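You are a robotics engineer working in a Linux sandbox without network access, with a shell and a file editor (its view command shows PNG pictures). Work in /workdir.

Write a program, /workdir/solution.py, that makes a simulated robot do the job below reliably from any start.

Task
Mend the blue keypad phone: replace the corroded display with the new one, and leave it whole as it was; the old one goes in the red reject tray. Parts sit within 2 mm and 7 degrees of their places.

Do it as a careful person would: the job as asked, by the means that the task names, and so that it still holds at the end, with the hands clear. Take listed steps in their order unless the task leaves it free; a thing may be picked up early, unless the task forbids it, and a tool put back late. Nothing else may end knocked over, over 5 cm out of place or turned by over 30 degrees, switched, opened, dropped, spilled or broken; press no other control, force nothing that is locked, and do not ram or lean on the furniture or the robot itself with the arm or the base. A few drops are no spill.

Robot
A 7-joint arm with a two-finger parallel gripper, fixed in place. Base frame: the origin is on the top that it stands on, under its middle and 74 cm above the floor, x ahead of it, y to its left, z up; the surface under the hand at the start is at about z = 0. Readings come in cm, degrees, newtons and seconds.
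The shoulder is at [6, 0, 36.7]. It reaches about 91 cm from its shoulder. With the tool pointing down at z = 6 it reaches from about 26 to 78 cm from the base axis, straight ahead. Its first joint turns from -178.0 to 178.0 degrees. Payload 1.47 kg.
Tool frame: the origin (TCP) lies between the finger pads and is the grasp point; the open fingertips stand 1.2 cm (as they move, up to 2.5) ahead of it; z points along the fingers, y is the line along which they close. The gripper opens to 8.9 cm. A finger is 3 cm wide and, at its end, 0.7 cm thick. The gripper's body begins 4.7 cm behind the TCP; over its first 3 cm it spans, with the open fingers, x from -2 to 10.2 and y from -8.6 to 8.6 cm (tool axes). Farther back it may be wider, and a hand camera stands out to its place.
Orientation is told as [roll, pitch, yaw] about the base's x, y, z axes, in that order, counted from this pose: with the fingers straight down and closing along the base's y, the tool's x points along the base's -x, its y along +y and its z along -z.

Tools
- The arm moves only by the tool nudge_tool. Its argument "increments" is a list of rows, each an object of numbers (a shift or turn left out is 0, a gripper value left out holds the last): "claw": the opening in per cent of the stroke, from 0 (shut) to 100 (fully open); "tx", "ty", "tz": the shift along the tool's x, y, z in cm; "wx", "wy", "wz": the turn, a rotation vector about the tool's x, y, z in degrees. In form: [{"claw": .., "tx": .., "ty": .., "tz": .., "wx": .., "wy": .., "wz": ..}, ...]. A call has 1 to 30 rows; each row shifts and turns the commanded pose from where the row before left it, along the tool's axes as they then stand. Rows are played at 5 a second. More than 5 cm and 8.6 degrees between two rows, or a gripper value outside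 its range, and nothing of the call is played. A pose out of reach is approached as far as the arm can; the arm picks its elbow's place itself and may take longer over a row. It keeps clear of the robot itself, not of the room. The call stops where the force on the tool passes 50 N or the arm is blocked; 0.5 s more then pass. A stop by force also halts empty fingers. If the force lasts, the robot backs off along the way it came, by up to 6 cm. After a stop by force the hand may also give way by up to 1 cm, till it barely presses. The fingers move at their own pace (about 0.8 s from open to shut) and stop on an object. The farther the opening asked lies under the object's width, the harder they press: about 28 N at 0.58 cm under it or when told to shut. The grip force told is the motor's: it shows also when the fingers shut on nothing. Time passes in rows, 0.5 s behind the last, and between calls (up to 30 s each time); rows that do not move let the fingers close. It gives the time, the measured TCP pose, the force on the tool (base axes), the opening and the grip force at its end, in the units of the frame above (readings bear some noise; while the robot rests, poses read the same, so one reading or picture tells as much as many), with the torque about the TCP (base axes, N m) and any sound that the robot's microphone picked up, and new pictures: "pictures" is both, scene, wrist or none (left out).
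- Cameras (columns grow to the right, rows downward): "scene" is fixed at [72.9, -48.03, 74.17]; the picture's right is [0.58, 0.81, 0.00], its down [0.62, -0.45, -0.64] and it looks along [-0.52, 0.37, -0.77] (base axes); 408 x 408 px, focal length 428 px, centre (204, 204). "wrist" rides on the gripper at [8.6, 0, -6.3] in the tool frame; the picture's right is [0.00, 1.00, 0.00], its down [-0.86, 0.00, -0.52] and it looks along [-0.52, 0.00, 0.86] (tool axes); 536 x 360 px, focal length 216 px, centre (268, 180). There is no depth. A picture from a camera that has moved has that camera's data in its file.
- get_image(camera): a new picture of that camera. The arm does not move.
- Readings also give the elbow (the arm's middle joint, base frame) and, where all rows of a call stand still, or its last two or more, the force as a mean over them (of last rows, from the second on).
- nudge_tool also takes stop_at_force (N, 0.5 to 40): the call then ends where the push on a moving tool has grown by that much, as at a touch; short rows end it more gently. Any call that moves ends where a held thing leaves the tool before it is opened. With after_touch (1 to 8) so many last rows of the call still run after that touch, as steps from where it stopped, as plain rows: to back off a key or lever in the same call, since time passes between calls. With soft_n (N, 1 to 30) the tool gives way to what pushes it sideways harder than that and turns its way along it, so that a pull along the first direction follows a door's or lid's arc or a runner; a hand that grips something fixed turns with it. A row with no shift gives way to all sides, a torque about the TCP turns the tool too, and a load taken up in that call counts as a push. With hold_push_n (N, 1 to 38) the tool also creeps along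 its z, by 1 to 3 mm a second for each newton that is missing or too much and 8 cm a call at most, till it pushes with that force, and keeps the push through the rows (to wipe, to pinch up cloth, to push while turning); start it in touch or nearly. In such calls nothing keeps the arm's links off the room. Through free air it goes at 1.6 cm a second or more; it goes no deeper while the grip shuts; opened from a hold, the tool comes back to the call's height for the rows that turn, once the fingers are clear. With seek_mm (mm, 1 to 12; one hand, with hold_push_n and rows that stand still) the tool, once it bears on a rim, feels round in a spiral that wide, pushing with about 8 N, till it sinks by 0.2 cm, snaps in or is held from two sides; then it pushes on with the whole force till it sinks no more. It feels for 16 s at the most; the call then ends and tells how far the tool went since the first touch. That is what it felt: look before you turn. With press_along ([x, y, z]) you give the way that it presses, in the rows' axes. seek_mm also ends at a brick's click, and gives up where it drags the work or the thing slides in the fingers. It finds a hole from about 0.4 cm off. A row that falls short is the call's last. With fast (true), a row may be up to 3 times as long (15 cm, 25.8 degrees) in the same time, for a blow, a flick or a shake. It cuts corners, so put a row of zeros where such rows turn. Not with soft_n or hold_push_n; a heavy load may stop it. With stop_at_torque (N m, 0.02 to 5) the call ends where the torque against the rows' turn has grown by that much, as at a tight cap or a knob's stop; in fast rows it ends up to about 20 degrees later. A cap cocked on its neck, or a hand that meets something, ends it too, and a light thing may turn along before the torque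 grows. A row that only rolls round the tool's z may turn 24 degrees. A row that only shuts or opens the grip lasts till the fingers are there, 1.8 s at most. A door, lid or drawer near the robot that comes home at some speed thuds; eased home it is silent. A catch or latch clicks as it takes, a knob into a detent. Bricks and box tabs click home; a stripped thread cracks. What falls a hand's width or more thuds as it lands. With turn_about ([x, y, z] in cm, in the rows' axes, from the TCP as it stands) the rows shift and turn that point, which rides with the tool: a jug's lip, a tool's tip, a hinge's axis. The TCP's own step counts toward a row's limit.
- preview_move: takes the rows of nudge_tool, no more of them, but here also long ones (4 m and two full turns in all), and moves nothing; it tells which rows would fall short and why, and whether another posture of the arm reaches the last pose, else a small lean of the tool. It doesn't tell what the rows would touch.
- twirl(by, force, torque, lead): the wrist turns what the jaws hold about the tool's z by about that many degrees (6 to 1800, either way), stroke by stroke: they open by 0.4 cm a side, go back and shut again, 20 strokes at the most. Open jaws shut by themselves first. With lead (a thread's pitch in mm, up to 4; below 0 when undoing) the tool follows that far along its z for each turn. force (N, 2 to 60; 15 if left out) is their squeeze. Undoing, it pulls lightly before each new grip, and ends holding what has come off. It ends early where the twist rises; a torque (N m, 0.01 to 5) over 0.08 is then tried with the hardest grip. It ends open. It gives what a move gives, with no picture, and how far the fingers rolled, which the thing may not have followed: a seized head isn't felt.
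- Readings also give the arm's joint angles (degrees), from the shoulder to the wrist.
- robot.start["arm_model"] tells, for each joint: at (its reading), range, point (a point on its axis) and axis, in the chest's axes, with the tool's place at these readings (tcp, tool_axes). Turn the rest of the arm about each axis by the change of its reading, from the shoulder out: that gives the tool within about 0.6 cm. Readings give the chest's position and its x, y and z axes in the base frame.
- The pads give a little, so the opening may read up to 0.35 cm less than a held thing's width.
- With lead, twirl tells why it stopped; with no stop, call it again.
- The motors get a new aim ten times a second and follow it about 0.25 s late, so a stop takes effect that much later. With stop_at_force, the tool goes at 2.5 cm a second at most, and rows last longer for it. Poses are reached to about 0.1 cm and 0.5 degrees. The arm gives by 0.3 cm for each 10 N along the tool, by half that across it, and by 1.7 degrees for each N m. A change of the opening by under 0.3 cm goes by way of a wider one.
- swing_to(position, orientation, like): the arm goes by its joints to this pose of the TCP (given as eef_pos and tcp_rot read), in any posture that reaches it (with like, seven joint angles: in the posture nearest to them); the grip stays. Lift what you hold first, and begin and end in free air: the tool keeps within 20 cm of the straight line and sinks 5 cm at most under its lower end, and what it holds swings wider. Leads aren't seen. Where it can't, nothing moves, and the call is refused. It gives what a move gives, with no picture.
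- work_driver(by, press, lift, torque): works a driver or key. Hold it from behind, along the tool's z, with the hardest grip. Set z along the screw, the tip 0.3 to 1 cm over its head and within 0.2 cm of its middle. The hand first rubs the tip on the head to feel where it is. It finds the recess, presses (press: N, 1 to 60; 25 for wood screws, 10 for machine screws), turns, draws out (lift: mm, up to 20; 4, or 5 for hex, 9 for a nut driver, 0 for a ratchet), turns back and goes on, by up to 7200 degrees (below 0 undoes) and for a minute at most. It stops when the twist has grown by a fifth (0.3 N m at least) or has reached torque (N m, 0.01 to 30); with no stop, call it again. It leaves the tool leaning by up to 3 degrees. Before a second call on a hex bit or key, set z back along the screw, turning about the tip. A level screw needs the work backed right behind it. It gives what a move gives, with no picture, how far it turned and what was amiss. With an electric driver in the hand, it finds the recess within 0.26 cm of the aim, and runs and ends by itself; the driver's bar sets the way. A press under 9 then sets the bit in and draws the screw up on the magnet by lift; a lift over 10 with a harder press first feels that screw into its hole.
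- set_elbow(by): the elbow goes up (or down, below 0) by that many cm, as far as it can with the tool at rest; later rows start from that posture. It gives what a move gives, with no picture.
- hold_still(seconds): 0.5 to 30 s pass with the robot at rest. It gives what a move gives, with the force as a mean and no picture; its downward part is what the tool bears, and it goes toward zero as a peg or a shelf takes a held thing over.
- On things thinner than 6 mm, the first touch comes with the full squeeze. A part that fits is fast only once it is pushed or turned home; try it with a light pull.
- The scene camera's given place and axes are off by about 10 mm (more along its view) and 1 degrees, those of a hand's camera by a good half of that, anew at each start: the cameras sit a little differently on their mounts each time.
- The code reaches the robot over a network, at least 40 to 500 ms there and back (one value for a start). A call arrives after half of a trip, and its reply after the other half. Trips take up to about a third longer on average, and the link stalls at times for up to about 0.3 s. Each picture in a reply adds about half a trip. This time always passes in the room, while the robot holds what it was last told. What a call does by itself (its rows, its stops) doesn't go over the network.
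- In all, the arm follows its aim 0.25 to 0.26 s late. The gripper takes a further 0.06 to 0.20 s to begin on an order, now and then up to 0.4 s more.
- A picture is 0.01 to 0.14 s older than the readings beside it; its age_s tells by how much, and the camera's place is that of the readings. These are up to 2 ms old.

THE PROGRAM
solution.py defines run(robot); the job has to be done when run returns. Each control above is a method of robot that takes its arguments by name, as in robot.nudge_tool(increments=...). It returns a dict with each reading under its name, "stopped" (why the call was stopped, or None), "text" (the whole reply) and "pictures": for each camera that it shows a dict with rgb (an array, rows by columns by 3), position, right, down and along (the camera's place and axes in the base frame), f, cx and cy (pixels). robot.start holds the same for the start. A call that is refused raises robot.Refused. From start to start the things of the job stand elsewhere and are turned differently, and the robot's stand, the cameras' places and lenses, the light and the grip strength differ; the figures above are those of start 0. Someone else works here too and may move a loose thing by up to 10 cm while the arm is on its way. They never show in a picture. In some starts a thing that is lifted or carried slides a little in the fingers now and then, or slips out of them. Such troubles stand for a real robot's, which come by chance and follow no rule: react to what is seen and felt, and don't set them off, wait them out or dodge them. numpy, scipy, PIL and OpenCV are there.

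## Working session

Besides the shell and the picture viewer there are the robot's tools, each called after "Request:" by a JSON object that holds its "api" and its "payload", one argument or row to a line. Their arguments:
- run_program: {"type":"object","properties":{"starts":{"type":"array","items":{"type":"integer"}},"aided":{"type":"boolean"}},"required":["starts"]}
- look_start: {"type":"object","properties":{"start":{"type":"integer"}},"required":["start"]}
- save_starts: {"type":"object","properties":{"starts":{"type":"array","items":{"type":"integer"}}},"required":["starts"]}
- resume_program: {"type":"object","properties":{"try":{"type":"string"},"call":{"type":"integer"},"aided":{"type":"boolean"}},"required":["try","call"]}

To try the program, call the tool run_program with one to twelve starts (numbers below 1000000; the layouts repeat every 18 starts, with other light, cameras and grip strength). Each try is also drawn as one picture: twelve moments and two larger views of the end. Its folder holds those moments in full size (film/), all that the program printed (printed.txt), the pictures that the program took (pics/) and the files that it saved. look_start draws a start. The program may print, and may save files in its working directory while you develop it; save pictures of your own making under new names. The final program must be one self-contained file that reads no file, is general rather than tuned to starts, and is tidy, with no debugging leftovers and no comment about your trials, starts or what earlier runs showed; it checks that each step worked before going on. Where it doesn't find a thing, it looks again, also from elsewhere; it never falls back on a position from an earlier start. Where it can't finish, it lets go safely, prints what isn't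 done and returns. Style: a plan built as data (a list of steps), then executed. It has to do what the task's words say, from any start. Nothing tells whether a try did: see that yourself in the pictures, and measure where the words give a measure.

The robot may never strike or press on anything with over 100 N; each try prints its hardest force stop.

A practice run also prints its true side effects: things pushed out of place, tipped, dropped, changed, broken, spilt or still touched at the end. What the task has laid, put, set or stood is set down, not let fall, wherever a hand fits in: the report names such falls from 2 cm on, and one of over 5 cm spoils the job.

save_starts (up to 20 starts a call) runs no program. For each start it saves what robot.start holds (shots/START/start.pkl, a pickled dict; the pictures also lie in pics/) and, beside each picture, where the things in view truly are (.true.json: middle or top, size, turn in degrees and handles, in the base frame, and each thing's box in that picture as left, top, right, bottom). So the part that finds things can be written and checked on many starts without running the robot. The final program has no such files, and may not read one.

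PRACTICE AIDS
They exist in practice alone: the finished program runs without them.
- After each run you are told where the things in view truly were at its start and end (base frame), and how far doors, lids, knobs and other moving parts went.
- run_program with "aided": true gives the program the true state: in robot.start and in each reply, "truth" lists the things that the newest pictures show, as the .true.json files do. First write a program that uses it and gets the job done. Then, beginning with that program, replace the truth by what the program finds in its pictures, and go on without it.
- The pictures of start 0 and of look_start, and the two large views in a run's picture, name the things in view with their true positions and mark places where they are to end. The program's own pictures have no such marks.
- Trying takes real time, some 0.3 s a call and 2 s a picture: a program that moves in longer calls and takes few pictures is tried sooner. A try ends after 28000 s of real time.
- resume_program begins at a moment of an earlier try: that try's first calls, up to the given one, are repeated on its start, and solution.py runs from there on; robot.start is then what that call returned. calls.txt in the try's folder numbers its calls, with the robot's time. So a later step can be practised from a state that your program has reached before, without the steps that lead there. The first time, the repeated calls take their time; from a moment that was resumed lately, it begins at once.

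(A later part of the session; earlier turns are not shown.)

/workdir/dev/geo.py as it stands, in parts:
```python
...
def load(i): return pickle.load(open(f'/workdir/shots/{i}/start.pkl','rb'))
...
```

View /workdir/a.png

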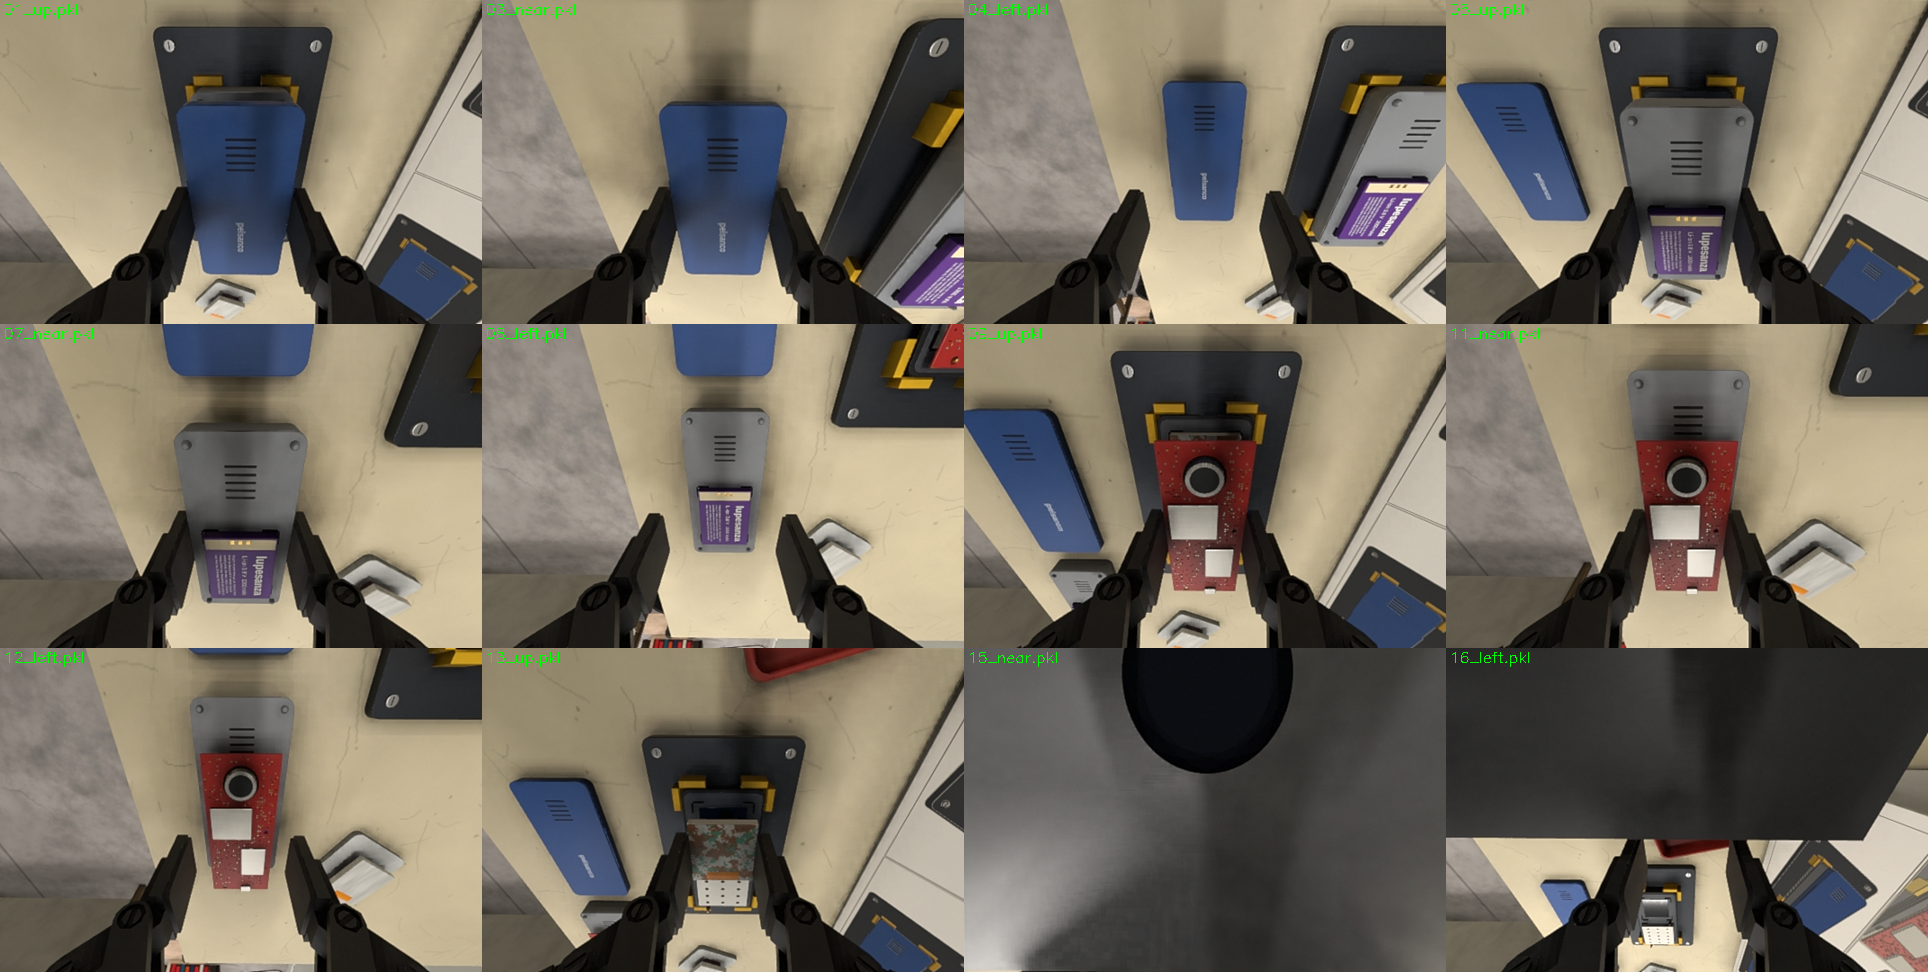

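View /workdir/b.png

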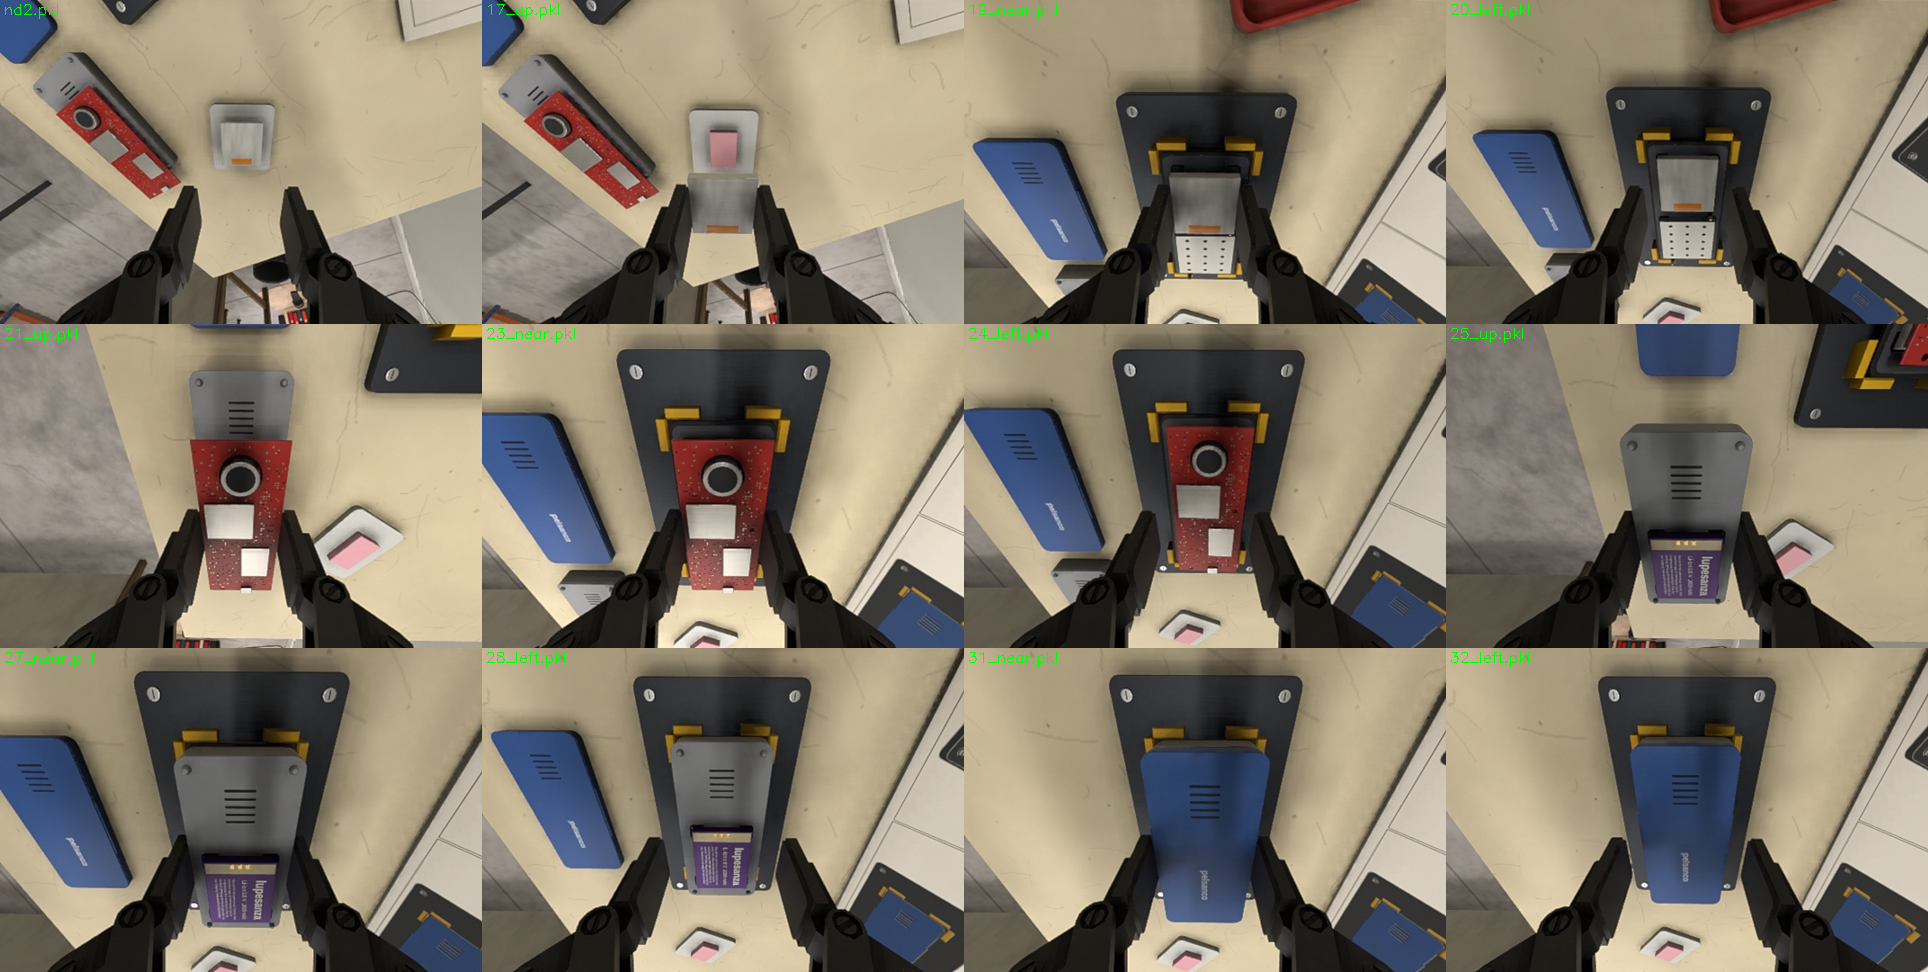

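```bash
cd /workdir; cat > dev/lay.py <<'E'
import json,numpy as np,glob
def lay(i):
    W={}
    for c in('wrist','scene'):
        for t in json.load(open(f'/workdir/shots/{i}/pics/000_{c}.true.json'))['things']: W[t['name']]=t
    return W
if __name__=='__main__':
  for i in range(18):
    W=lay(i); t=W.get('blue battery cover'); o=np.array(t['centre'][:2]); a=np.radians(t['yaw']); R=np.array([[np.cos(a),np.sin(a)],[-np.sin(a),np.cos(a)]])
    s=f"{i:2d} phone {o} yaw {t['yaw']:6.1f} J1 {np.round(R@([6,0]-o),0)} |"
    for n in('new display','red reject tray'):
        if n in W:
            u=W[n]; s+=f" {n[:3]} base {u['centre'][:2]} r={np.hypot(u['centre'][0]-6,u['centre'][1]):.1f} rel {np.round(R@(u['centre'][:2]-o),1)} {(u['yaw']-t['yaw']+180)%360-180:.0f} |"
    print(s)
E
python3 dev/lay.py; cat runs/010_start16/printed.txt | cut -c1-170; grep -n . runs/010_start16/calls.txt | sed -n 55,90p | cut -c1-150
```

```text
 0 phone [ 35. -10.] yaw    0.0 J1 [-29.  10.] | new base [54.2, -9.5] r=49.1 rel [19.2  0.5] 17 | red base [16.5, -15.5] r=18.7 rel [-18.5  -5.5] -7 |
 1 phone [ 17.7 -24.7] yaw  135.0 J1 [26. -9.] | new base [6.0, -16.9] r=16.9 rel [13.8  2.8] 28 |
 2 phone [ 10.6 -24.7] yaw  135.0 J1 [ 21. -14.] | new base [-7.5, -15.8] r=20.8 rel [19.1  6.5] 11 | red base [23.9, -41.2] r=44.9 rel [-21.1   2.3] 32 |
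 3 phone [ 10.6 -24.7] yaw  135.0 J1 [ 21. -14.] | new base [-4.5, -16.7] r=19.7 rel [16.3  5. ] -15 | red base [25.2, -35.2] r=40.1 rel [-17.7  -2.9] -29 |
 4 phone [ 25. -10.] yaw  180.0 J1 [ 19. -10.] | new base [7.0, -16.1] r=16.1 rel [18.   6.1] -2 |
 5 phone [ 10.6 -24.7] yaw  135.0 J1 [ 21. -14.] | new base [-5.2, -16.7] r=20.1 rel [16.8  5.5] -27 | red base [26.2, -40.6] r=45.3 rel [-22.3   0.2] 38 |
 6 phone [24.7 10.6] yaw -135.0 J1 [21. -6.] | new base [20.7, -2.5] r=14.9 rel [12.1  6.4] 12 | red base [37.9, 19.9] r=37.6 rel [-15.9   2.8] -8 |
 7 phone [ 10.6 -24.7] yaw  135.0 J1 [ 21. -14.] | new base [-2.7, -19.6] r=21.4 rel [13.   5.8] 28 | red base [27.5, -44.9] r=49.8 rel [-26.2   2.3] -12 |
 8 phone [ 17.7 -24.7] yaw  135.0 J1 [26. -9.] | new base [6.2, -16.9] r=16.9 rel [13.6  2.6] -36 | red base [28.2, -39.6] r=45.4 rel [-18.    3.1] -15 |
 9 phone [24.7 17.7] yaw -135.0 J1 [26. -1.] | new base [24.3, -4.7] r=18.9 rel [16.1 15.6] 10 | red base [34.0, 34.5] r=44.4 rel [-18.5  -5.3] 0 |
10 phone [24.7 17.7] yaw -135.0 J1 [26. -1.] | new base [18.1, 2.0] r=12.3 rel [15.8  6.4] 31 | red base [37.7, 37.7] r=49.3 rel [-23.3  -4.9] 23 |
11 phone [ 10. -35.] yaw  -90.0 J1 [-35.  -4.] | new base [12.7, -55.8] r=56.2 rel [20.8  2.7] 36 | red base [12.3, -18.6] r=19.6 rel [-16.4   2.3] -25 |
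12 phone [ 17.7 -24.7] yaw  135.0 J1 [26. -9.] | new base [1.6, -18.1] r=18.6 rel [16.1  6.7] -24 | red base [34.8, -41.6] r=50.6 rel [-24.   -0.1] -36 |
13 phone [ 17.7 -24.7] yaw  135.0 J1 [26. -9.] | new base [4.8, -19.1] r=19.1 rel [13.1  5.2] -13 |
14 phone [ 14.1 -28.3] yaw  135.0 J1 [ 26. -14.] | new base [3.0, -18.1] r=18.3 rel [15.1  0.6] -31 | red base [35.2, -40.3] r=49.8 rel [-23.4  -6.4] 9 |
15 phone [ 17.7 -24.7] yaw  135.0 J1 [26. -9.] | new base [1.2, -18.1] r=18.7 rel [16.3  7. ] -3 | red base [36.6, -41.1] r=51.2 rel [-25.   -1.8] 16 |
16 phone [35. 10.] yaw    0.0 J1 [-29. -10.] | new base [56.5, 7.8] r=51.1 rel [21.5 -2.2] -32 | red base [16.5, 14.2] r=17.7 rel [-18.5   4.2] 15 |
17 phone [30. -5.] yaw  180.0 J1 [24. -5.] | new base [16.7, -5.6] r=12.1 rel [13.3  0.6] 39 |
  EVENT 8.1 None ['heard: pop'] [34.94, 10.06, 6.37] 5.58
CHK up blue battery cover inhand [-0.09  0.01  1.9 ] yaw 0.0 tilt 0 w 5.58 14.4
CHK over blue battery cover inhand [-0.02  0.05  1.91] yaw 0.0 tilt 0 w 5.58 14.4
CHK near blue battery cover inhand [-0.02 -0.03  1.87] yaw 0.0 tilt 0 w 5.58 14.5
  set blue battery cover z touch 0.10 end 0.10 want 0.10
CHK left blue battery cover inhand [ 0.12 -0.06  6.83] yaw 0.0 tilt 0 w 6.61 0.1
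  EVENT 21.7 None ['heard: pop'] [35.0, 10.01, 5.27] 5.39
CHK up grey inner housing inhand [0.01 0.02 1.78] yaw 0.1 tilt 0 w 5.39 16.1
CHK over grey inner housing inhand [-0.04 -0.05  1.78] yaw 0.1 tilt 0 w 5.39 16.2
CHK near grey inner housing inhand [ 0.02 -0.    1.81] yaw 0.1 tilt 0 w 5.39 15.9
  set grey inner housing z touch 0.42 end 0.42 want 0.40
CHK left grey inner housing inhand [-0.08  0.06  6.27] yaw 0.1 tilt 0 w 6.43 0.1
CHK up red circuit board inhand [-0.14 -0.01  1.86] yaw 0.0 tilt 0 w 4.5 16.6
CHK over red circuit board inhand [-0.11  0.06  1.85] yaw -0.1 tilt 0 w 4.5 16.5
CHK near red circuit board inhand [-0.16 -0.    1.87] yaw 0.0 tilt 0 w 4.5 16.8
  set red circuit board z touch 1.65 end 1.65 want 1.70
CHK left red circuit board inhand [-0.26 -0.04  4.08] yaw 0.0 tilt 0 w 5.46 0.0
CHK up corroded display inhand [ 0.01 -0.01  2.35] yaw 0.0 tilt 0 w 3.8 14.1
CHK over corroded display inhand [-15.35  -4.14   2.35] yaw -0.1 tilt 0 w 3.8 13.5
CHK near corroded display inhand [-15.39  -4.12   1.51] yaw 0.0 tilt 0 w 3.8 13.8
  set corroded display z touch 3.20 end 3.20 want 0.55
CHK left corroded display inhand [-15.38  -3.99   6.25] yaw 0.0 tilt 0 w 4.82 0.2
CHK up new display inhand [-0.06 -0.06  2.28] yaw -0.3 tilt 0 w 3.81 14.0
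CHK over new display inhand [-0.03  0.    2.29] yaw 0.0 tilt 0 w 3.81 14.0
CHK near new display inhand [-0.03  0.02  2.28] yaw 0.0 tilt 0 w 3.81 14.0
  set new display z touch 2.18 end 2.18 want 2.10
CHK left new display inhand [-0.07  0.03  4.22] yaw 0.0 tilt 0 w 4.84 0.1
CHK up red circuit board inhand [-0.06  0.03  1.83] yaw 0.0 tilt 0 w 4.49 16.7
CHK over red circuit board inhand [-0.08  0.01  1.81] yaw 0.0 tilt 0 w 4.49 17.2
CHK near red circuit board inhand [-0.06 -0.03  1.82] yaw 0.0 tilt 0 w 4.49 16.7
  set red circuit board z touch 2.44 end 2.44 want 2.14
CHK left red circuit board inhand [0.01 0.22 3.45] yaw 0.0 tilt 3 w 5.43 0.1
CHK up grey inner housing inhand [-0.06 -0.    1.79] yaw -0.1 tilt 0 w 5.39 16.3
CHK over grey inner housing inhand [ 0.03 -0.01  1.75] yaw -0.1 tilt 0 w 5.39 16.9
CHK near grey inner housing inhand [-0.11 -0.04  1.87] yaw -0.1 tilt 0 w 5.39 16.5
  EVENT 128.0 None ['heard: snap'] [35.08, 10.04, 3.83] 5.44
  set grey inner housing z touch 2.40 end 1.60 want 2.28
CHK left grey inner housing inhand [-0.08 -0.06  4.45] yaw -0.2 tilt 0 w 6.47 0.0
CHK up blue battery cover inhand [0.08 0.01 1.93] yaw -0.3 tilt 0 w 5.54 13.9
CHK over blue battery cover inhand [0.02 0.06 1.88] yaw -0.1 tilt 0 w 5.54 13.7
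CHK near blue battery cover inhand [ 0.04 -0.04  1.89] yaw -0.1 tilt 0 w 5.54 14.4
  EVENT 144.4 stopped in row 7: the force on the tool changed by as much as was asked; the commanded pose now lies on the row's line, as far along as the tool got ['heard
  set blue battery cover z touch 3.51 end 2.53 want 3.43
CHK left blue battery cover inhand [-0.09 -0.1   3.37] yaw -0.2 tilt 0 w 6.55 0.0
55:55 55.0 s nudge_tool
56:56 57.2 s nudge_tool
57:57 59.3 s nudge_tool
58:58 60.2 s nudge_tool
59:59 60.3 s get_image
60:60 61.9 s nudge_tool
61:61 61.9 s get_image
62:62 62.7 s nudge_tool
63:63 63.5 s nudge_tool
64:64 64.2 s nudge_tool
65:65 65.0 s nudge_tool
66:66 65.1 s get_image
67:67 68.7 s nudge_tool
68:68 70.0 s nudge_tool
69:69 71.7 s nudge_tool
70:70 71.8 s get_image
71:71 74.0 s nudge_tool
72:72 74.1 s get_image
73:73 75.5 s nudge_tool
74:74 75.5 s get_image
75:75 76.3 s nudge_tool
76:76 77.0 s nudge_tool
77:77 77.8 s nudge_tool
78:78 79.4 s nudge_tool
79:79 81.5 s nudge_tool
80:80 82.5 s nudge_tool
81:81 82.5 s get_image
82:82 84.5 s nudge_tool
83:83 84.6 s get_image
84:84 85.4 s nudge_tool
85:85 86.1 s nudge_tool
86:86 86.9 s nudge_tool
87:87 87.7 s nudge_tool
88:88 87.8 s get_image
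89:89 90.1 s nudge_tool
90:90 91.3 s nudge_tool
```

```bash
cd /workdir; for s in 0 11 18; do echo == $s; cat runs/010_start$s/printed.txt | cut -c1-190 | grep -v "left" | head -48; done; python3 - <<'E'
import pickle
s=pickle.load(open('shots/17/start.pkl','rb'))
print(s.keys()); print(s['arm_model']); print(s['text'])
E
```

```text
== 0
  EVENT 11.7 None ['heard: pop'] [34.94, -10.03, 6.4] 5.56
CHK up blue battery cover inhand [ 0.03 -0.    1.97] yaw -0.1 tilt 0 w 5.56 23.9
CHK over blue battery cover inhand [ 0.02 -0.07  1.95] yaw 0.0 tilt 0 w 5.56 24.3
CHK near blue battery cover inhand [ 0.06 -0.02  1.9 ] yaw -0.1 tilt 0 w 5.56 24.2
  set blue battery cover z touch 0.11 end 0.11 want 0.10
  EVENT 30.2 None ['heard: pop'] [35.01, -9.92, 5.28] 5.42
CHK up grey inner housing inhand [-0.07 -0.04  1.74] yaw 0.1 tilt 0 w 5.42 27.1
CHK over grey inner housing inhand [3.97 2.65 5.91] yaw 5.1 tilt 4 w 4.78 0.1
CHK near grey inner housing inhand [4.   0.65 1.89] yaw 3.1 tilt 4 w 5.01 0.6
  set grey inner housing z touch 0.66 end 0.66 want 0.40
CHK up red circuit board inhand [-0.16 -0.02  1.87] yaw 0.1 tilt 0 w 4.46 27.6
CHK over red circuit board inhand [-0.08 -0.03  1.85] yaw 0.1 tilt 0 w 4.46 28.3
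CHK near red circuit board inhand [-0.06 -0.01  1.89] yaw 0.1 tilt 0 w 4.46 26.7
  set red circuit board z touch 2.08 end 2.08 want 1.70
CHK up corroded display inhand [0.07 0.04 2.36] yaw 0.1 tilt 0 w 3.82 26.8
CHK over corroded display inhand [0.01 0.04 2.44] yaw 0.1 tilt 0 w 3.82 27.5
CHK near corroded display inhand [ 0.1  -0.02  2.44] yaw 0.1 tilt 0 w 3.82 27.1
  set corroded display z touch 3.31 end 3.31 want 0.55
CHK up new display inhand [ 0.   -0.01  2.29] yaw -0.1 tilt 0 w 3.83 27.3
CHK over new display inhand [0.03 0.02 2.23] yaw 0.2 tilt 0 w 3.83 27.1
CHK near new display inhand [0.04 0.03 2.24] yaw -0.3 tilt 0 w 3.83 26.5
  set new display z touch 2.16 end 2.16 want 2.19
CHK up red circuit board inhand [-1.09  0.29  4.76] yaw 2.1 tilt 15 w 3.86 0.1
CHK over red circuit board inhand [-17.25 -11.56   4.65] yaw 2.1 tilt 15 w 3.86 0.0
CHK near red circuit board inhand [-17.16 -11.57   3.61] yaw 2.1 tilt 15 w 3.86 0.0
  set red circuit board z touch 2.52 end 2.52 want 2.17
CHK up grey inner housing inhand [4.99 0.34 5.6 ] yaw 0.2 tilt 4 w 5.19 2.4
CHK over grey inner housing inhand [ -9.54 -11.41   6.05] yaw 0.1 tilt 4 w 4.74 0.0
CHK near grey inner housing inhand [ -9.4  -11.49   3.91] yaw 0.1 tilt 4 w 4.74 0.1
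  set grey inner housing z touch 2.03 end 2.01 want 2.27
CHK up blue battery cover inhand [ 0.58 -0.14  6.64] yaw -3.0 tilt 0 w 4.95 0.1
CHK over blue battery cover inhand [  0.59 -12.18   6.72] yaw -2.9 tilt 0 w 4.95 0.1
CHK near blue battery cover inhand [  0.56 -12.03   5.74] yaw -2.9 tilt 0 w 4.95 0.0
  set blue battery cover z touch 2.55 end 2.16 want 3.44
== 11
  EVENT 11.8 None ['heard: pop'] [10.04, -34.96, 6.36] 5.56
CHK up blue battery cover inhand [-0.    0.06  1.88] yaw -0.1 tilt 0 w 5.56 17.0
  EVENT 13.7 stopped in row 2: the arm was blocked (forearm on something outside); the commanded pose is now the measured one ['the forearm leant on something, up to 31 N'] [7.39, -34.99, 7.
CHK over blue battery cover inhand [0.   0.01 1.91] yaw -0.1 tilt 0 w 5.59 16.6
CHK near blue battery cover inhand [-0.   -0.02  1.92] yaw 0.0 tilt 1 w 5.59 16.7
  set blue battery cover z touch 3.34 end 3.34 want 0.10
  EVENT 22.0 None ['heard: pop'] [13.88, -34.43, 7.12] 7.26
  EVENT 22.9 stopped in row 1: the force on the tool passed its limit at 54 N (the readings are from after the stop); the commanded pose is now the measured one [] [13.33, -34.48, 6.42] 7.52
CHK up grey inner housing inhand [0.06 0.08 1.76] yaw 1.1 tilt 0 w 5.46 24.2
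  EVENT 30.9 None ['the forearm leant on something, up to 4 N'] [7.41, -37.99, 7.11] 5.46
CHK over grey inner housing inhand [0.11 0.01 1.71] yaw 0.6 tilt 1 w 5.46 24.9
  EVENT 32.5 None ['the forearm leant on something, up to 9 N'] [7.02, -38.42, 4.22] 5.45
CHK near grey inner housing inhand [0.21 0.03 1.32] yaw 0.2 tilt 2 w 5.45 23.5
  set grey inner housing z touch 2.02 end 2.02 want 0.40
  EVENT 37.1 None ['the forearm leant on something, up to 5 N'] [6.82, -38.55, 4.17] 6.42
  EVENT 38.7 stopped in row 5: the force on the tool passed its limit at 67 N (the readings are from after the stop); the commanded pose is now the measured one ['the forearm leant on someth
CHK up red circuit board inhand [-0.35  0.42  3.45] yaw 0.4 tilt 3 w 5.46 27.7
CHK over red circuit board inhand [3.4  2.92 2.99] yaw -0.3 tilt 3 w 5.46 28.4
  EVENT 47.8 None ['heard: snap'] [7.28, -38.9, 5.43] 5.46
CHK near red circuit board inhand [3.54 2.82 2.23] yaw -0.4 tilt 0 w 5.46 27.6
  set red circuit board z touch 3.17 end 3.17 want 1.70
  EVENT 63.2 None ['heard: snap'] [10.01, -32.21, 5.08] 3.54
CHK up corroded display inhand [0.31 0.21 4.11] yaw 0.6 tilt 0 w 3.45 3.6
CHK over corroded display inhand [-5.08 -0.8   4.27] yaw 0.5 tilt 0 w 3.45 2.8
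CHK near corroded display inhand [-8.42 -1.24  1.59] yaw 0.6 tilt 0 w 3.26 0.0
  set corroded display z touch 0.77 end 0.77 want 0.55
  EVENT 74.6 None ['heard: pop'] [9.67, -27.35, 7.45] 4.83
  EVENT 75.6 stopped in row 2: the force on the tool passed its limit at 52 N (the readings are from after the stop); the commanded pose is now the measured one [] [9.11, -27.76, 7.66] 4.73
  EVENT 77.8 None ['the forearm leant on something, up to 6 N'] [10.52, -38.68, 7.79] 4.96
  EVENT 80.1 None ['heard: snap'] [11.22, -38.91, 5.04] 5.65
  EVENT 81.5 None ['the forearm leant on something, up to 10 N'] [9.61, -39.47, 4.36] 5.27
CHK up new display inhand [-16.61   0.18   3.45] yaw 24.3 tilt 0 w 3.38 0.5
CHK over new display inhand [-30.5    1.97   3.26] yaw 31.1 tilt 0 w 3.31 0.8
  EVENT 95.2 stopped in row 2: the force on the tool passed its limit at 53 N (the readings are from after the stop); the commanded pose is now the measured one [] [9.1, -27.19, 4.33] 3.26
  EVENT 96.2 stopped in row 2: the force on the tool passed its limit at 53 N (the readings are from after the stop); the commanded pose is now the measured one [] [9.11, -27.37, 4.42] 3.26
  EVENT 97.2 stopped in row 2: the force on the tool passed its limit at 59 N (the readings are from after the stop); the commanded pose is now the measured one ['heard: pop'] [9.21, -27.67,
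CHK near new display inhand [-28.39   0.93  -2.42] yaw 30.9 tilt 0 w 3.26 0.5
  set new display z touch 2.16 end 2.16 want 2.41
CHK up red circuit board inhand [-12.38  -4.61   3.48] yaw -11.7 tilt 1 w 3.92 0.1
CHK over red circuit board inhand [-12.67  -4.86   3.46] yaw -11.7 tilt 1 w 3.92 0.0
CHK near red circuit board inhand [-7.18 -1.32  1.48] yaw -8.7 tilt 3 w 3.92 0.0
  set red circuit board z touch 2.72 end 2.72 want 2.17
  EVENT 121.7 None ['the forearm leant on something, up to 10 N'] [8.41, -36.66, 3.79] 6.39
  EVENT 122.4 None ['the forearm leant on something, up to 5 N'] [8.33, -36.74, 3.77] 6.39
CHK up grey inner housing inhand [ -6.62 -15.71   4.18] yaw -53.0 tilt 173 w 5.48 24.8
CHK over grey inner housing inhand [-10.11 -19.1    4.21] yaw -52.9 tilt 173 w 5.48 24.3
  EVENT 131.9 stopped in row 3: the force on the tool passed its limit at 79 N (the readings are from after the stop); the commanded pose is now the measured one [] [16.12, -27.54, 3.87] 5.4
  EVENT 132.8 stopped in row 2: the force on the tool passed its limit at 53 N (the readings are from after the stop); the commanded pose is now the measured one [] [16.11, -27.63, 3.98] 5.4
== 18
  EVENT 10.1 None ['heard: pop'] [34.9, -10.07, 6.46] 5.57
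CHK up blue battery cover inhand [-0.09 -0.02  1.93] yaw 0.0 tilt 0 w 5.57 21.3
CHK over blue battery cover inhand [ 0.   -0.01  1.89] yaw 0.0 tilt 0 w 5.57 21.4
CHK near blue battery cover inhand [ 0.01 -0.05  1.92] yaw 0.0 tilt 0 w 5.57 22.1
  set blue battery cover z touch 0.10 end 0.10 want 0.10
  EVENT 38.7 None ['heard: pop'] [34.91, -9.99, 5.34] 5.42
CHK up grey inner housing inhand [-0.02 -0.    1.81] yaw 0.1 tilt 0 w 5.42 27.6
CHK over grey inner housing inhand [-0.05 -0.03  1.69] yaw 0.1 tilt 0 w 5.42 27.4
CHK near grey inner housing inhand [0.04 0.05 1.87] yaw 0.1 tilt 0 w 5.42 26.7
  set grey inner housing z touch 0.44 end 0.44 want 0.40
CHK up red circuit board inhand [-0.22  0.01  1.84] yaw 0.1 tilt 0 w 4.46 27.3
CHK over red circuit board inhand [-0.17 -0.02  1.94] yaw 0.1 tilt 0 w 4.46 27.5
CHK near red circuit board inhand [-0.13  0.14  1.88] yaw 0.1 tilt 0 w 4.46 27.4
  set red circuit board z touch 1.71 end 1.71 want 1.70
CHK up corroded display inhand [-0.07 -0.01  2.47] yaw 0.6 tilt 0 w 3.79 24.6
CHK over corroded display inhand [-0.02  0.06  2.47] yaw 0.7 tilt 0 w 3.79 23.9
CHK near corroded display inhand [-0.05  0.07  2.45] yaw 0.7 tilt 0 w 3.79 25.0
  set corroded display z touch 2.32 end 2.32 want 0.55
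CHK up new display inhand [ 0.06 -0.03  2.26] yaw -0.2 tilt 1 w 3.8 24.2
CHK over new display inhand [-0.39  8.62 14.95] yaw -7.3 tilt 0 w 3.19 0.0
CHK near new display inhand [-2.25  7.84  4.83] yaw -7.4 tilt 0 w 3.19 0.1
  set new display z touch 2.25 end 2.25 want 2.19
CHK up red circuit board inhand [-0.2  -0.05  1.91] yaw 0.0 tilt 0 w 4.46 27.6
CHK over red circuit board inhand [-0.25  0.03  1.91] yaw 0.0 tilt 0 w 4.46 26.7
CHK near red circuit board inhand [-0.21  0.01  1.96] yaw 0.0 tilt 0 w 4.46 27.7
  set red circuit board z touch 2.50 end 2.50 want 2.19
CHK up grey inner housing inhand [-0.11  0.06  1.82] yaw 0.0 tilt 0 w 5.41 28.0
CHK over grey inner housing inhand [0.02 0.   1.84] yaw 0.0 tilt 0 w 5.41 27.6
CHK near grey inner housing inhand [-0.06  0.04  1.8 ] yaw 0.0 tilt 0 w 5.41 27.1
  EVENT 197.2 stopped in row 10: the force on the tool changed by as much as was asked; the commanded pose now lies on the row's line, as far along as the tool got ['heard: snap'] [34.96, -9
  set grey inner housing z touch 2.41 end 2.28 want 2.30
CHK up blue battery cover inhand [-0.11 -0.02  1.86] yaw 0.0 tilt 0 w 5.55 21.0
CHK over blue battery cover inhand [-0.1  -0.05  1.93] yaw 0.1 tilt 0 w 5.55 21.8
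CHK near blue battery cover inhand [-0.05  0.02  1.96] yaw 0.0 tilt 0 w 5.55 21.7
  EVENT 223.5 stopped in row 10: the force on the tool changed by as much as was asked; the commanded pose now lies on the row's line, as far along as the tool got ['heard: snap'] [34.94, -1
  set blue battery cover z touch 3.38 end 2.62 want 3.42
dict_keys(['stopped', 'text', 't', 'eef_pos', 'tcp_rot', 'contact_force', 'wrist_torque', 'width', 'finger_force', 'joint angles', 'elbow', 'chest position', 'chest axes', 'pictures', 'arm_model'])
{'at': [-56.34, -29.91, 5.54, 147.69, 3.12, 62.14, 127.02], 'range': [[-175.0, 175.0], [-116.0, 118.0], [-175.0, 175.0], [-3.0, 181.0], [-175.0, 175.0], [-95.0, 178.0], [-175.0, 175.0]], 'point': [[6.0, 0.0, 0.0], [6.0, 0.0, 0.0], [-2.1, 12.16, 25.4], [0.83, 8.67, 28.01], [21.57, -18.14, 18.84], [21.57, -18.14, 18.84], [26.15, -24.21, 9.14]], 'axis': [[0.0, 0.0, 1.0], [0.8324, 0.5542, 0.0], [-0.2764, 0.4151, 0.8668], [0.7821, 0.6213, -0.0482], [0.5321, -0.706, -0.4673], [0.7986, 0.6019, 0.0], [0.0, 0.0, -1.0]], 'slides': [False, False, False, False, False, False, False], 'tcp': [26.15, -24.21, -5.84], 'tool_axes': [[-1.0, 0.0002, 0.0], [0.0002, 1.0, 0.0], [0.0, 0.0, -1.0]]}
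t: 0.0
eef_pos: [26.14, -24.21, 30.86]
tcp_rot: [0.0, 0.0, 0.0]
contact_force: [-0.4, 0.4, -0.4]
wrist_torque: [0.04, 0.0, 0.0]
width: 8.88
finger_force: 0.0
joint angles: [-56.3, -29.9, 5.5, 147.7, 3.1, 62.1, 127.0]
elbow: [0.52, 8.61, 64.71]
chest position: [0.02, -0.01, 36.69]
chest axes: [[1.0, -0.0002, 0.0], [0.0002, 1.0, 0.0], [0.0, 0.0, 1.0]]
```

```bash
cd /workdir; cat > dev/lib2.py <<'E'
import numpy as np, cv2, pickle, json
from scipy.spatial.transform import Rotation as Rot
np.set_printoptions(precision=2,suppress=True,linewidth=200)
R0=np.diag([-1.,1,-1])
def rmat(rpy): return Rot.from_euler('xyz',rpy,degrees=True).as_matrix()@R0
def rpy(R): return Rot.from_matrix(R@R0).as_euler('xyz',degrees=True)
def Rz(a): return Rot.from_euler('z',a,degrees=True).as_matrix()
def Ry(a): return Rot.from_euler('y',a,degrees=True).as_matrix()
def Rx(a): return Rot.from_euler('x',a,degrees=True).as_matrix()
def tip(w): return float(np.interp(w,[0,2.67,4.01,4.87,5.81,7.1,8.87],[2.43,2.5,2.42,2.33,2.15,1.85,1.22]))
def pct(w): return float(max(0,min(100,w/8.9*100)))
LOG=open('log.txt','w')
def log(*a): print(*a,file=LOG,flush=True)
class Arm:
    def __init__(s,robot):
        s.r=robot; s.W={}; s.take(robot.start); s.n=0
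    def take(s,o):
        s.last=o; s.p=np.array(o['eef_pos'],float); s.R=rmat(o['tcp_rot'])
        for t in o.get('truth') or []: s.W[t['name']]=t
        s.heard=[x for x in o['text'].split('\n') if not x.startswith(('joints allow','stopped in','mean force')) and x.split(':')[0] not in ('t','eef_pos','tcp_rot','contact_force','wrist_torque','width','finger_force','joint angles','elbow','chest position','chest axes')]
        return o
    def rows(s,p,R,step=4.0,astep=8.0):
        p=np.array(p,float)
        rv=Rot.from_matrix(s.R.T@R).as_rotvec(degrees=True)
        n=int(max(1,np.ceil(np.linalg.norm(p-s.p)/step),np.ceil(np.linalg.norm(rv)/astep)))
        out=[];Rc=s.R.copy();d=(p-s.p)/n;dR=Rot.from_rotvec(rv/n,degrees=True).as_matrix()
        for i in range(n):
            t=Rc.T@d
            out.append(dict(tx=t[0],ty=t[1],tz=t[2],wx=rv[0]/n,wy=rv[1]/n,wz=rv[2]/n)); Rc=Rc@dR
        return [{k:float(v) for k,v in r.items()} for r in out]
    def go(s,p,R=None,step=4.0,astep=8.0,claw=None,**kw):
        R=s.R if R is None else R
        rows=s.rows(p,R,step,astep)
        if claw is not None: rows[0]['claw']=pct(claw)
        while rows:
            s.take(s.r.nudge_tool(increments=rows[:30],**kw)); rows=rows[30:]
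            if s.last['stopped'] and 'changed by' not in s.last['stopped']: log('   STOP',s.last['stopped'][:90])
            if s.heard: log('   EV',s.heard)
            if s.last['stopped']: break
        return s.last
    def fine(s,p,R,n=5,tol=0.025):
        for i in range(n):
            s.go(p,R)
            if np.abs(p-s.p)[:2].max()<tol and Rot.from_matrix(s.R.T@R).magnitude()<0.004: break
        return i
    def claw(s,w,n=3): return s.take(s.r.nudge_tool(increments=[{'claw':pct(w)}]*n))
    def swing(s,p,R,**k): return s.take(s.r.swing_to(position=[float(x) for x in p],orientation=[float(x) for x in rpy(R)],**k))
    def pic(s,name,cam='wrist'):
        o=s.r.get_image(camera=cam); s.n+=1
        pickle.dump(dict(pic=o['pictures'][cam],truth=o.get('truth'),last={k:v for k,v in s.last.items() if k!='pictures'}),open('%02d_%s.pkl'%(s.n,name),'wb'))
        for t in o.get('truth') or []: s.W[t['name']]=t
        return o
    def T(s,n):
        t=s.W[n]; return f"{n[:9]} {t.get('centre')} yaw {t['yaw']} tilt {t.get('tilt')} z {t.get('foot_top_z')}"
E
cat > dev/e11.py <<'E'
def run(robot):
    a=Arm(robot)
    t=a.W['blue battery cover']; o=np.array(t['centre'][:2]+[0.]); Rp=Rz(t['yaw']); R=Rp@Rz(180)@R0
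    def P(x,y,z): return o+Rp@[x,y,z]
    a.go(a.p+[0,0,max(0,30-a.p[2])]); a.swing(P(0,-3,22),R); a.go(P(0,0,14),R); a.pic('look')
    def grab(src,w):
        a.go(src+[0,0,4+tip(w)],R,claw=w+1); a.fine(src+[0,0,tip(w)+.5],R); a.fine(src+[0,0,tip(w)],R); a.claw(w-0.6); h=a.p.copy()
        log('grab',h-o,a.last['width'],a.last['finger_force']); a.pic('home')
        a.go(a.p+[0,0,1.2],R,step=0.1); return h
    def park(dst,w,zc):
        a.go([a.p[0],a.p[1],zc+tip(w)],R); a.go([dst[0],dst[1],zc+tip(w)],R); a.go(dst+[0,0,tip(w)+.6],R)
        a.go(a.p-[0,0,1.5],step=0.1,stop_at_force=3); h=a.p.copy(); a.claw(w+1,2); a.go([dst[0],dst[1],zc+tip(w)],R); return h
    def trials(name,h,offs,F,up=0.7):
        for dx,dy,da in offs:
            Rr=Rz(da)@R; q=h+Rp@[dx,dy,0]
            a.go(q+[0,0,up+.3],Rr); n=a.fine(q+[0,0,up],Rr); e0=Rp.T@(a.p-h)
            a.go(a.p-[0,0,1.5],step=0.1,stop_at_force=2.5); e1=Rp.T@(a.p-h); f1=a.last['contact_force']
            a.go(a.p-[0,0,1.5],step=0.1,stop_at_force=F); e2=Rp.T@(a.p-h); f2=a.last['contact_force']
            log(name,(dx,dy,da),n,'above',e0,'touch',e1,f1,'press',e2,f2,'yaw %.1f'%((a.last['tcp_rot'][2]-rpy(R)[2]+180)%360-180),a.last['wrist_torque'])
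            a.go(a.p+[0,0,1.3],step=0.13)
    O=[(0,0,0),(.06,0,0),(.12,0,0),(.2,0,0),(-.06,0,0),(-.12,0,0),(-.2,0,0),(0,.06,0),(0,.12,0),(0,.2,0),(0,-.12,0),(0,0,1.5),(0,0,3),(0,0,0)]
    hc=grab(P(0,0,3.4),5.6); pc=park(P(0,-12,.1),5.6,5)
    hh=grab(P(0,0,2.3),5.4); ph=park(P(14,-12,.4),5.4,5)
    hb=grab(P(0,0,2.15),4.5); trials('board',hb,O,4); a.pic('board'); pb=park(P(16,-12,1.7),4.5,4)
    hd=grab(P(-3,0,2.15),3.8); trials('disp',hd,O,4); a.pic('disp')
E
cat dev/lib2.py dev/e11.py > solution.py
```

```text
(no output)
```

Request:
{"api": "run_program", "payload": {
  "starts": [16],
  "aided": true
}}

```text
start 16: the program ran to its end; ended at 355 s after 307 calls; force stops 0; side effects: kp old is still touched; picture: runs/013_start16/film.png
truly, at the start (base frame, cm): new display middle [56.5, 7.8, 1.6], turned -32.0 degrees; phone fascia middle [35.0, 10.0, 2.2], turned 0.0 degrees; grey inner housing middle [35.0, 10.0, 2.7], turned 0.0 degrees; blue battery cover middle [35.0, 10.0, 3.7], turned 0.0 degrees; tray top [16.5, 14.2, 0.4], turned 15.0 degrees; leaflet middle [35.0, 32.4, 13.3], turned 0.0 degrees; small parts board middle [56.5, 7.8, 0.7], turned -32.0 degrees; red reject tray middle [16.5, 14.2, 1.0], turned 15.0 degrees
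truly, at the end (base frame, cm): keypad middle [37.6, 10.0, 2.2], turned 0.0 degrees; new display middle [56.5, 7.8, 1.6], turned -32.0 degrees; red circuit board middle [51.0, -2.0, 2.2], turned 0.0 degrees; round speaker middle [47.1, -2.0, 2.4], turned 0.0 degrees; phone fascia middle [35.0, 10.0, 2.2], turned 0.0 degrees; grey inner housing middle [49.1, -1.8, 0.9], turned 0.0 degrees; blue battery cover middle [35.0, -2.1, 0.4], turned 0.0 degrees; corroded display middle [32.0, 10.0, 3.6], turned 0.0 degrees; tray top [16.5, 14.2, 0.4], turned 15.0 degrees; red reject tray middle [16.5, 14.2, 1.0], turned 15.0 degrees; leaflet middle [35.0, 32.4, 13.3], turned 0.0 degrees; small parts board middle [56.5, 7.8, 0.7], turned -32.0 degrees
```

```bash
cd /workdir; cat runs/013_start16/log.txt | cut -c1-220
```

```text
grab [0.05 0.03 5.59] 5.57 15.0
   EV ['heard: pop']
grab [-0.04  0.    4.55] 5.39 16.3
   EV ['heard: pop']
grab [0.01 0.   4.57] 4.48 16.3
board (0, 0, 0) 4 above [-0.03  0.03  0.63] touch [ 0.05 -0.03  0.  ] [0.0, 0.3, 0.4] press [ 0.05 -0.03  0.  ] [-0.8, -0.6, 1.1] yaw 0.0 [-0.01, -0.01, -0.02]
board (0.06, 0, 0) 4 above [0.04 0.   0.76] touch [ 0.02 -0.03  0.18] [-0.7, 1.1, -1.0] press [ 0.06 -0.03  0.01] [0.2, 0.0, 1.1] yaw 0.0 [0.01, 0.06, 0.02]
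board (0.12, 0, 0) 4 above [ 0.08 -0.08  0.71] touch [ 0.08 -0.02  0.25] [-0.9, 0.3, 0.1] press [ 0.04  0.   -0.01] [-0.5, 0.3, 1.3] yaw -0.1 [0.02, 0.05, -0.01]
board (0.2, 0, 0) 4 above [ 0.21 -0.04  0.77] touch [0.27 0.06 0.27] [0.1, 0.0, 1.6] press [0.26 0.06 0.27] [-0.7, -0.6, 0.7] yaw 0.2 [0.04, 0.01, -0.01]
board (-0.06, 0, 0) 4 above [-0.08 -0.09  0.7 ] touch [-0.13  0.04  0.27] [-0.8, 0.2, 0.3] press [-0.13  0.04  0.27] [-0.5, 0.1, 0.5] yaw 0.2 [0.02, 0.02, -0.01]
board (-0.12, 0, 0) 4 above [-0.17 -0.04  0.77] touch [-0.16  0.01  0.28] [-1.2, 0.8, 0.1] press [-0.16  0.    0.28] [-0.5, -0.3, 0.1] yaw 0.2 [-0.01, -0.02, 0.01]
board (-0.2, 0, 0) 4 above [-0.16  0.03  0.64] touch [-0.22  0.07  0.27] [0.5, 0.6, 0.8] press [-0.22  0.08  0.27] [-1.3, 0.5, 0.3] yaw 0.2 [-0.02, 0.04, 0.04]
board (0, 0.06, 0) 4 above [-0.05  0.06  0.66] touch [0.02 0.06 0.01] [-0.5, -0.6, 1.0] press [0.02 0.06 0.01] [0.1, -0.2, 1.4] yaw 0.1 [-0.01, 0.0, -0.01]
board (0, 0.12, 0) 4 above [-0.02  0.24  0.7 ] touch [-0.03  0.15  0.27] [-0.5, 0.0, 0.2] press [-0.04  0.14  0.27] [-0.3, 0.5, 1.0] yaw -0.3 [0.03, 0.0, -0.03]
board (0, 0.2, 0) 4 above [-0.02  0.3   0.68] touch [-0.01  0.25  0.28] [-0.2, -0.2, 0.0] press [-0.01  0.24  0.27] [-0.2, -0.5, 0.6] yaw 0.3 [0.0, -0.01, 0.0]
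board (0, -0.12, 0) 4 above [ 0.   -0.14  0.68] touch [-0.02 -0.1   0.26] [-0.7, -0.7, 1.5] press [-0.02 -0.1   0.26] [0.4, -0.6, 1.6] yaw 0.2 [-0.03, 0.03, 0.02]
board (0, 0, 1.5) 4 above [0.01 0.03 0.69] touch [-0.04  0.07  0.27] [0.6, 0.4, 0.3] press [0.03 0.08 0.13] [0.1, -0.1, 0.4] yaw 1.2 [-0.06, -0.02, 0.01]
board (0, 0, 3) 4 above [0.   0.01 0.69] touch [-0.01  0.12  0.26] [-0.5, -0.1, 0.5] press [0.   0.12 0.26] [-0.1, 0.1, 0.2] yaw 3.0 [0.03, 0.05, 0.0]
board (0, 0, 0) 4 above [ 0.06 -0.03  0.74] touch [0.   0.03 0.04] [-0.5, -0.1, 0.8] press [0.   0.03 0.  ] [0.4, 0.4, 2.5] yaw 0.1 [0.01, 0.07, -0.01]
grab [-2.96  0.03  4.53] 3.8 13.8
disp (0, 0, 0) 2 above [-0.02  0.01  0.76] touch [0.01 0.02 0.05] [0.8, 0.2, 0.2] press [0.01 0.01 0.05] [-0.5, -0.3, 0.5] yaw 0.0 [0.01, -0.03, 0.02]
disp (0.06, 0, 0) 0 above [0.05 0.02 0.67] touch [0.08 0.04 0.14] [-0.6, 0.5, 0.2] press [0.07 0.04 0.12] [-0.3, 0.2, 1.1] yaw 0.0 [-0.03, -0.01, 0.03]
disp (0.12, 0, 0) 4 above [0.07 0.   0.75] touch [0.14 0.   0.19] [-1.0, 0.4, 0.6] press [ 0.12 -0.01  0.16] [-0.3, -0.3, -0.3] yaw -0.1 [0.01, 0.0, 0.01]
disp (0.2, 0, 0) 4 above [0.23 0.   0.66] touch [0.19 0.05 0.19] [-0.2, 0.0, 0.8] press [0.2  0.06 0.19] [-0.8, 0.2, 0.7] yaw -0.1 [0.01, -0.01, -0.01]
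disp (-0.06, 0, 0) 4 above [0.   0.   0.78] touch [-0.03  0.02  0.04] [0.2, -0.1, -0.9] press [-0.03  0.02 -0.01] [-0.3, 0.1, 1.2] yaw -0.1 [0.02, 0.03, -0.01]
disp (-0.12, 0, 0) 3 above [-0.13 -0.02  0.68] touch [-0.06  0.03  0.07] [0.3, 0.8, 0.6] press [-0.05  0.02 -0.03] [0.1, 0.7, 1.4] yaw -0.1 [0.05, 0.05, 0.0]
disp (-0.2, 0, 0) 3 above [-0.19  0.01  0.68] touch [-0.08  0.05  0.07] [0.2, 0.4, 0.4] press [-0.1   0.08  0.08] [-0.1, 0.2, 0.2] yaw 0.0 [0.05, 0.01, 0.0]
disp (0, 0.06, 0) 1 above [-0.02  0.06  0.66] touch [-0.03  0.03  0.06] [0.2, -1.0, -0.5] press [-0.02  0.03  0.06] [-0.9, 0.5, 0.6] yaw 0.0 [-0.01, 0.01, 0.04]
disp (0, 0.12, 0) 4 above [-0.02  0.08  0.71] touch [0.02 0.1  0.09] [-0.1, -0.7, 0.1] press [-0.05  0.09  0.09] [0.1, -0.4, -0.1] yaw 0.0 [0.01, -0.01, 0.0]
disp (0, 0.2, 0) 0 above [0.02 0.22 0.74] touch [0.02 0.23 0.14] [0.1, -0.1, 1.1] press [-0.01  0.23  0.13] [-1.0, 0.3, 2.6] yaw 0.1 [0.05, 0.01, 0.04]
disp (0, -0.12, 0) 4 above [ 0.   -0.19  0.76] touch [ 0.08 -0.15  0.16] [0.0, 1.6, 0.5] press [ 0.06 -0.18  0.18] [0.9, 1.2, 0.9] yaw 0.1 [0.05, 0.0, -0.02]
disp (0, 0, 1.5) 4 above [ 0.05 -0.04  0.77] touch [0.05 0.04 0.17] [-1.1, 0.2, 0.0] press [0.05 0.05 0.17] [-0.1, -0.1, 0.2] yaw 1.9 [-0.03, -0.01, 0.03]
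disp (0, 0, 3) 4 above [-0.03  0.11  0.76] touch [-0.02  0.06  0.13] [0.1, 0.7, 2.0] press [-0.03  0.06  0.13] [-0.9, -0.5, 1.4] yaw 3.4 [0.03, -0.02, 0.0]
disp (0, 0, 0) 4 above [-0.04  0.01  0.71] touch [-0.06  0.01  0.08] [0.4, -0.5, 1.8] press [-0.05  0.01  0.06] [1.2, 0.3, 0.4] yaw 0.2 [0.01, -0.03, -0.01]
```

```bash
cd /workdir; grep get_image runs/013_start16/calls.txt; cat > dev/e12.py <<'E'
def run(robot):
    a=Arm(robot); R=a.R.copy(); h=a.p.copy(); log(h)
    a.go(a.p+[0,0,1.2],R,step=0.1)
    def seq(d,n):
        c=np.zeros(3); p0=a.p.copy()
        for s in [1]*n+[-1]*(2*n)+[1]*n:
            t=a.R.T@(np.array(d)*s); c+=np.array(d)*s
            a.take(robot.nudge_tool(increments=[dict(tx=float(t[0]),ty=float(t[1]),tz=float(t[2]))]))
            log('cmd',c,'got',a.p-p0,a.last['tcp_rot'])
        for i in range(2):
            a.take(robot.hold_still(seconds=2)); log('still',a.p-p0,a.last['tcp_rot'])
    seq([0,.03,0],7); seq([.03,0,0],7); seq([0,0,.03],7)
    def trials(name,h,offs,F,up=0.7,mm=3):
        for dx,dy,da in offs:
            Rr=Rz(da)@R; q=h+[dx,dy,0]
            a.go(q+[0,0,up+.3],Rr); n=a.fine(q+[0,0,up],Rr,n=2); e0=(a.p-h)
            a.go(a.p-[0,0,1.5],step=0.1,stop_at_force=2.5); e1=(a.p-h); t0=a.last['t']
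            a.take(robot.nudge_tool(increments=[{}]*3,hold_push_n=F,seek_mm=mm)); e2=(a.p-h); f2=a.last['contact_force']
            log(name,(dx,dy,da),'touch',e1,'seek',e2,f2,'yaw %.1f'%((a.last['tcp_rot'][2]-rpy(R)[2]+180)%360-180),'%.1f s'%(a.last['t']-t0),a.last['stopped'],a.heard)
            a.go(a.p+[0,0,1.3],step=0.13); a.pic('after'); log('   ',a.p,a.T('red circuit board'),a.T('round speaker'))
    trials('board',h,[(.15,0,0),(-.2,0,0),(0,.2,0),(.15,-.15,1),(0,0,0)],5)
E
cat dev/lib2.py dev/e12.py > solution.py
```

```text
4 5.3 s get_image
14 13.3 s get_image
34 34.6 s get_image
50 53.4 s get_image
178 200.6 s get_image
194 217.4 s get_image
307 355.0 s get_image
```

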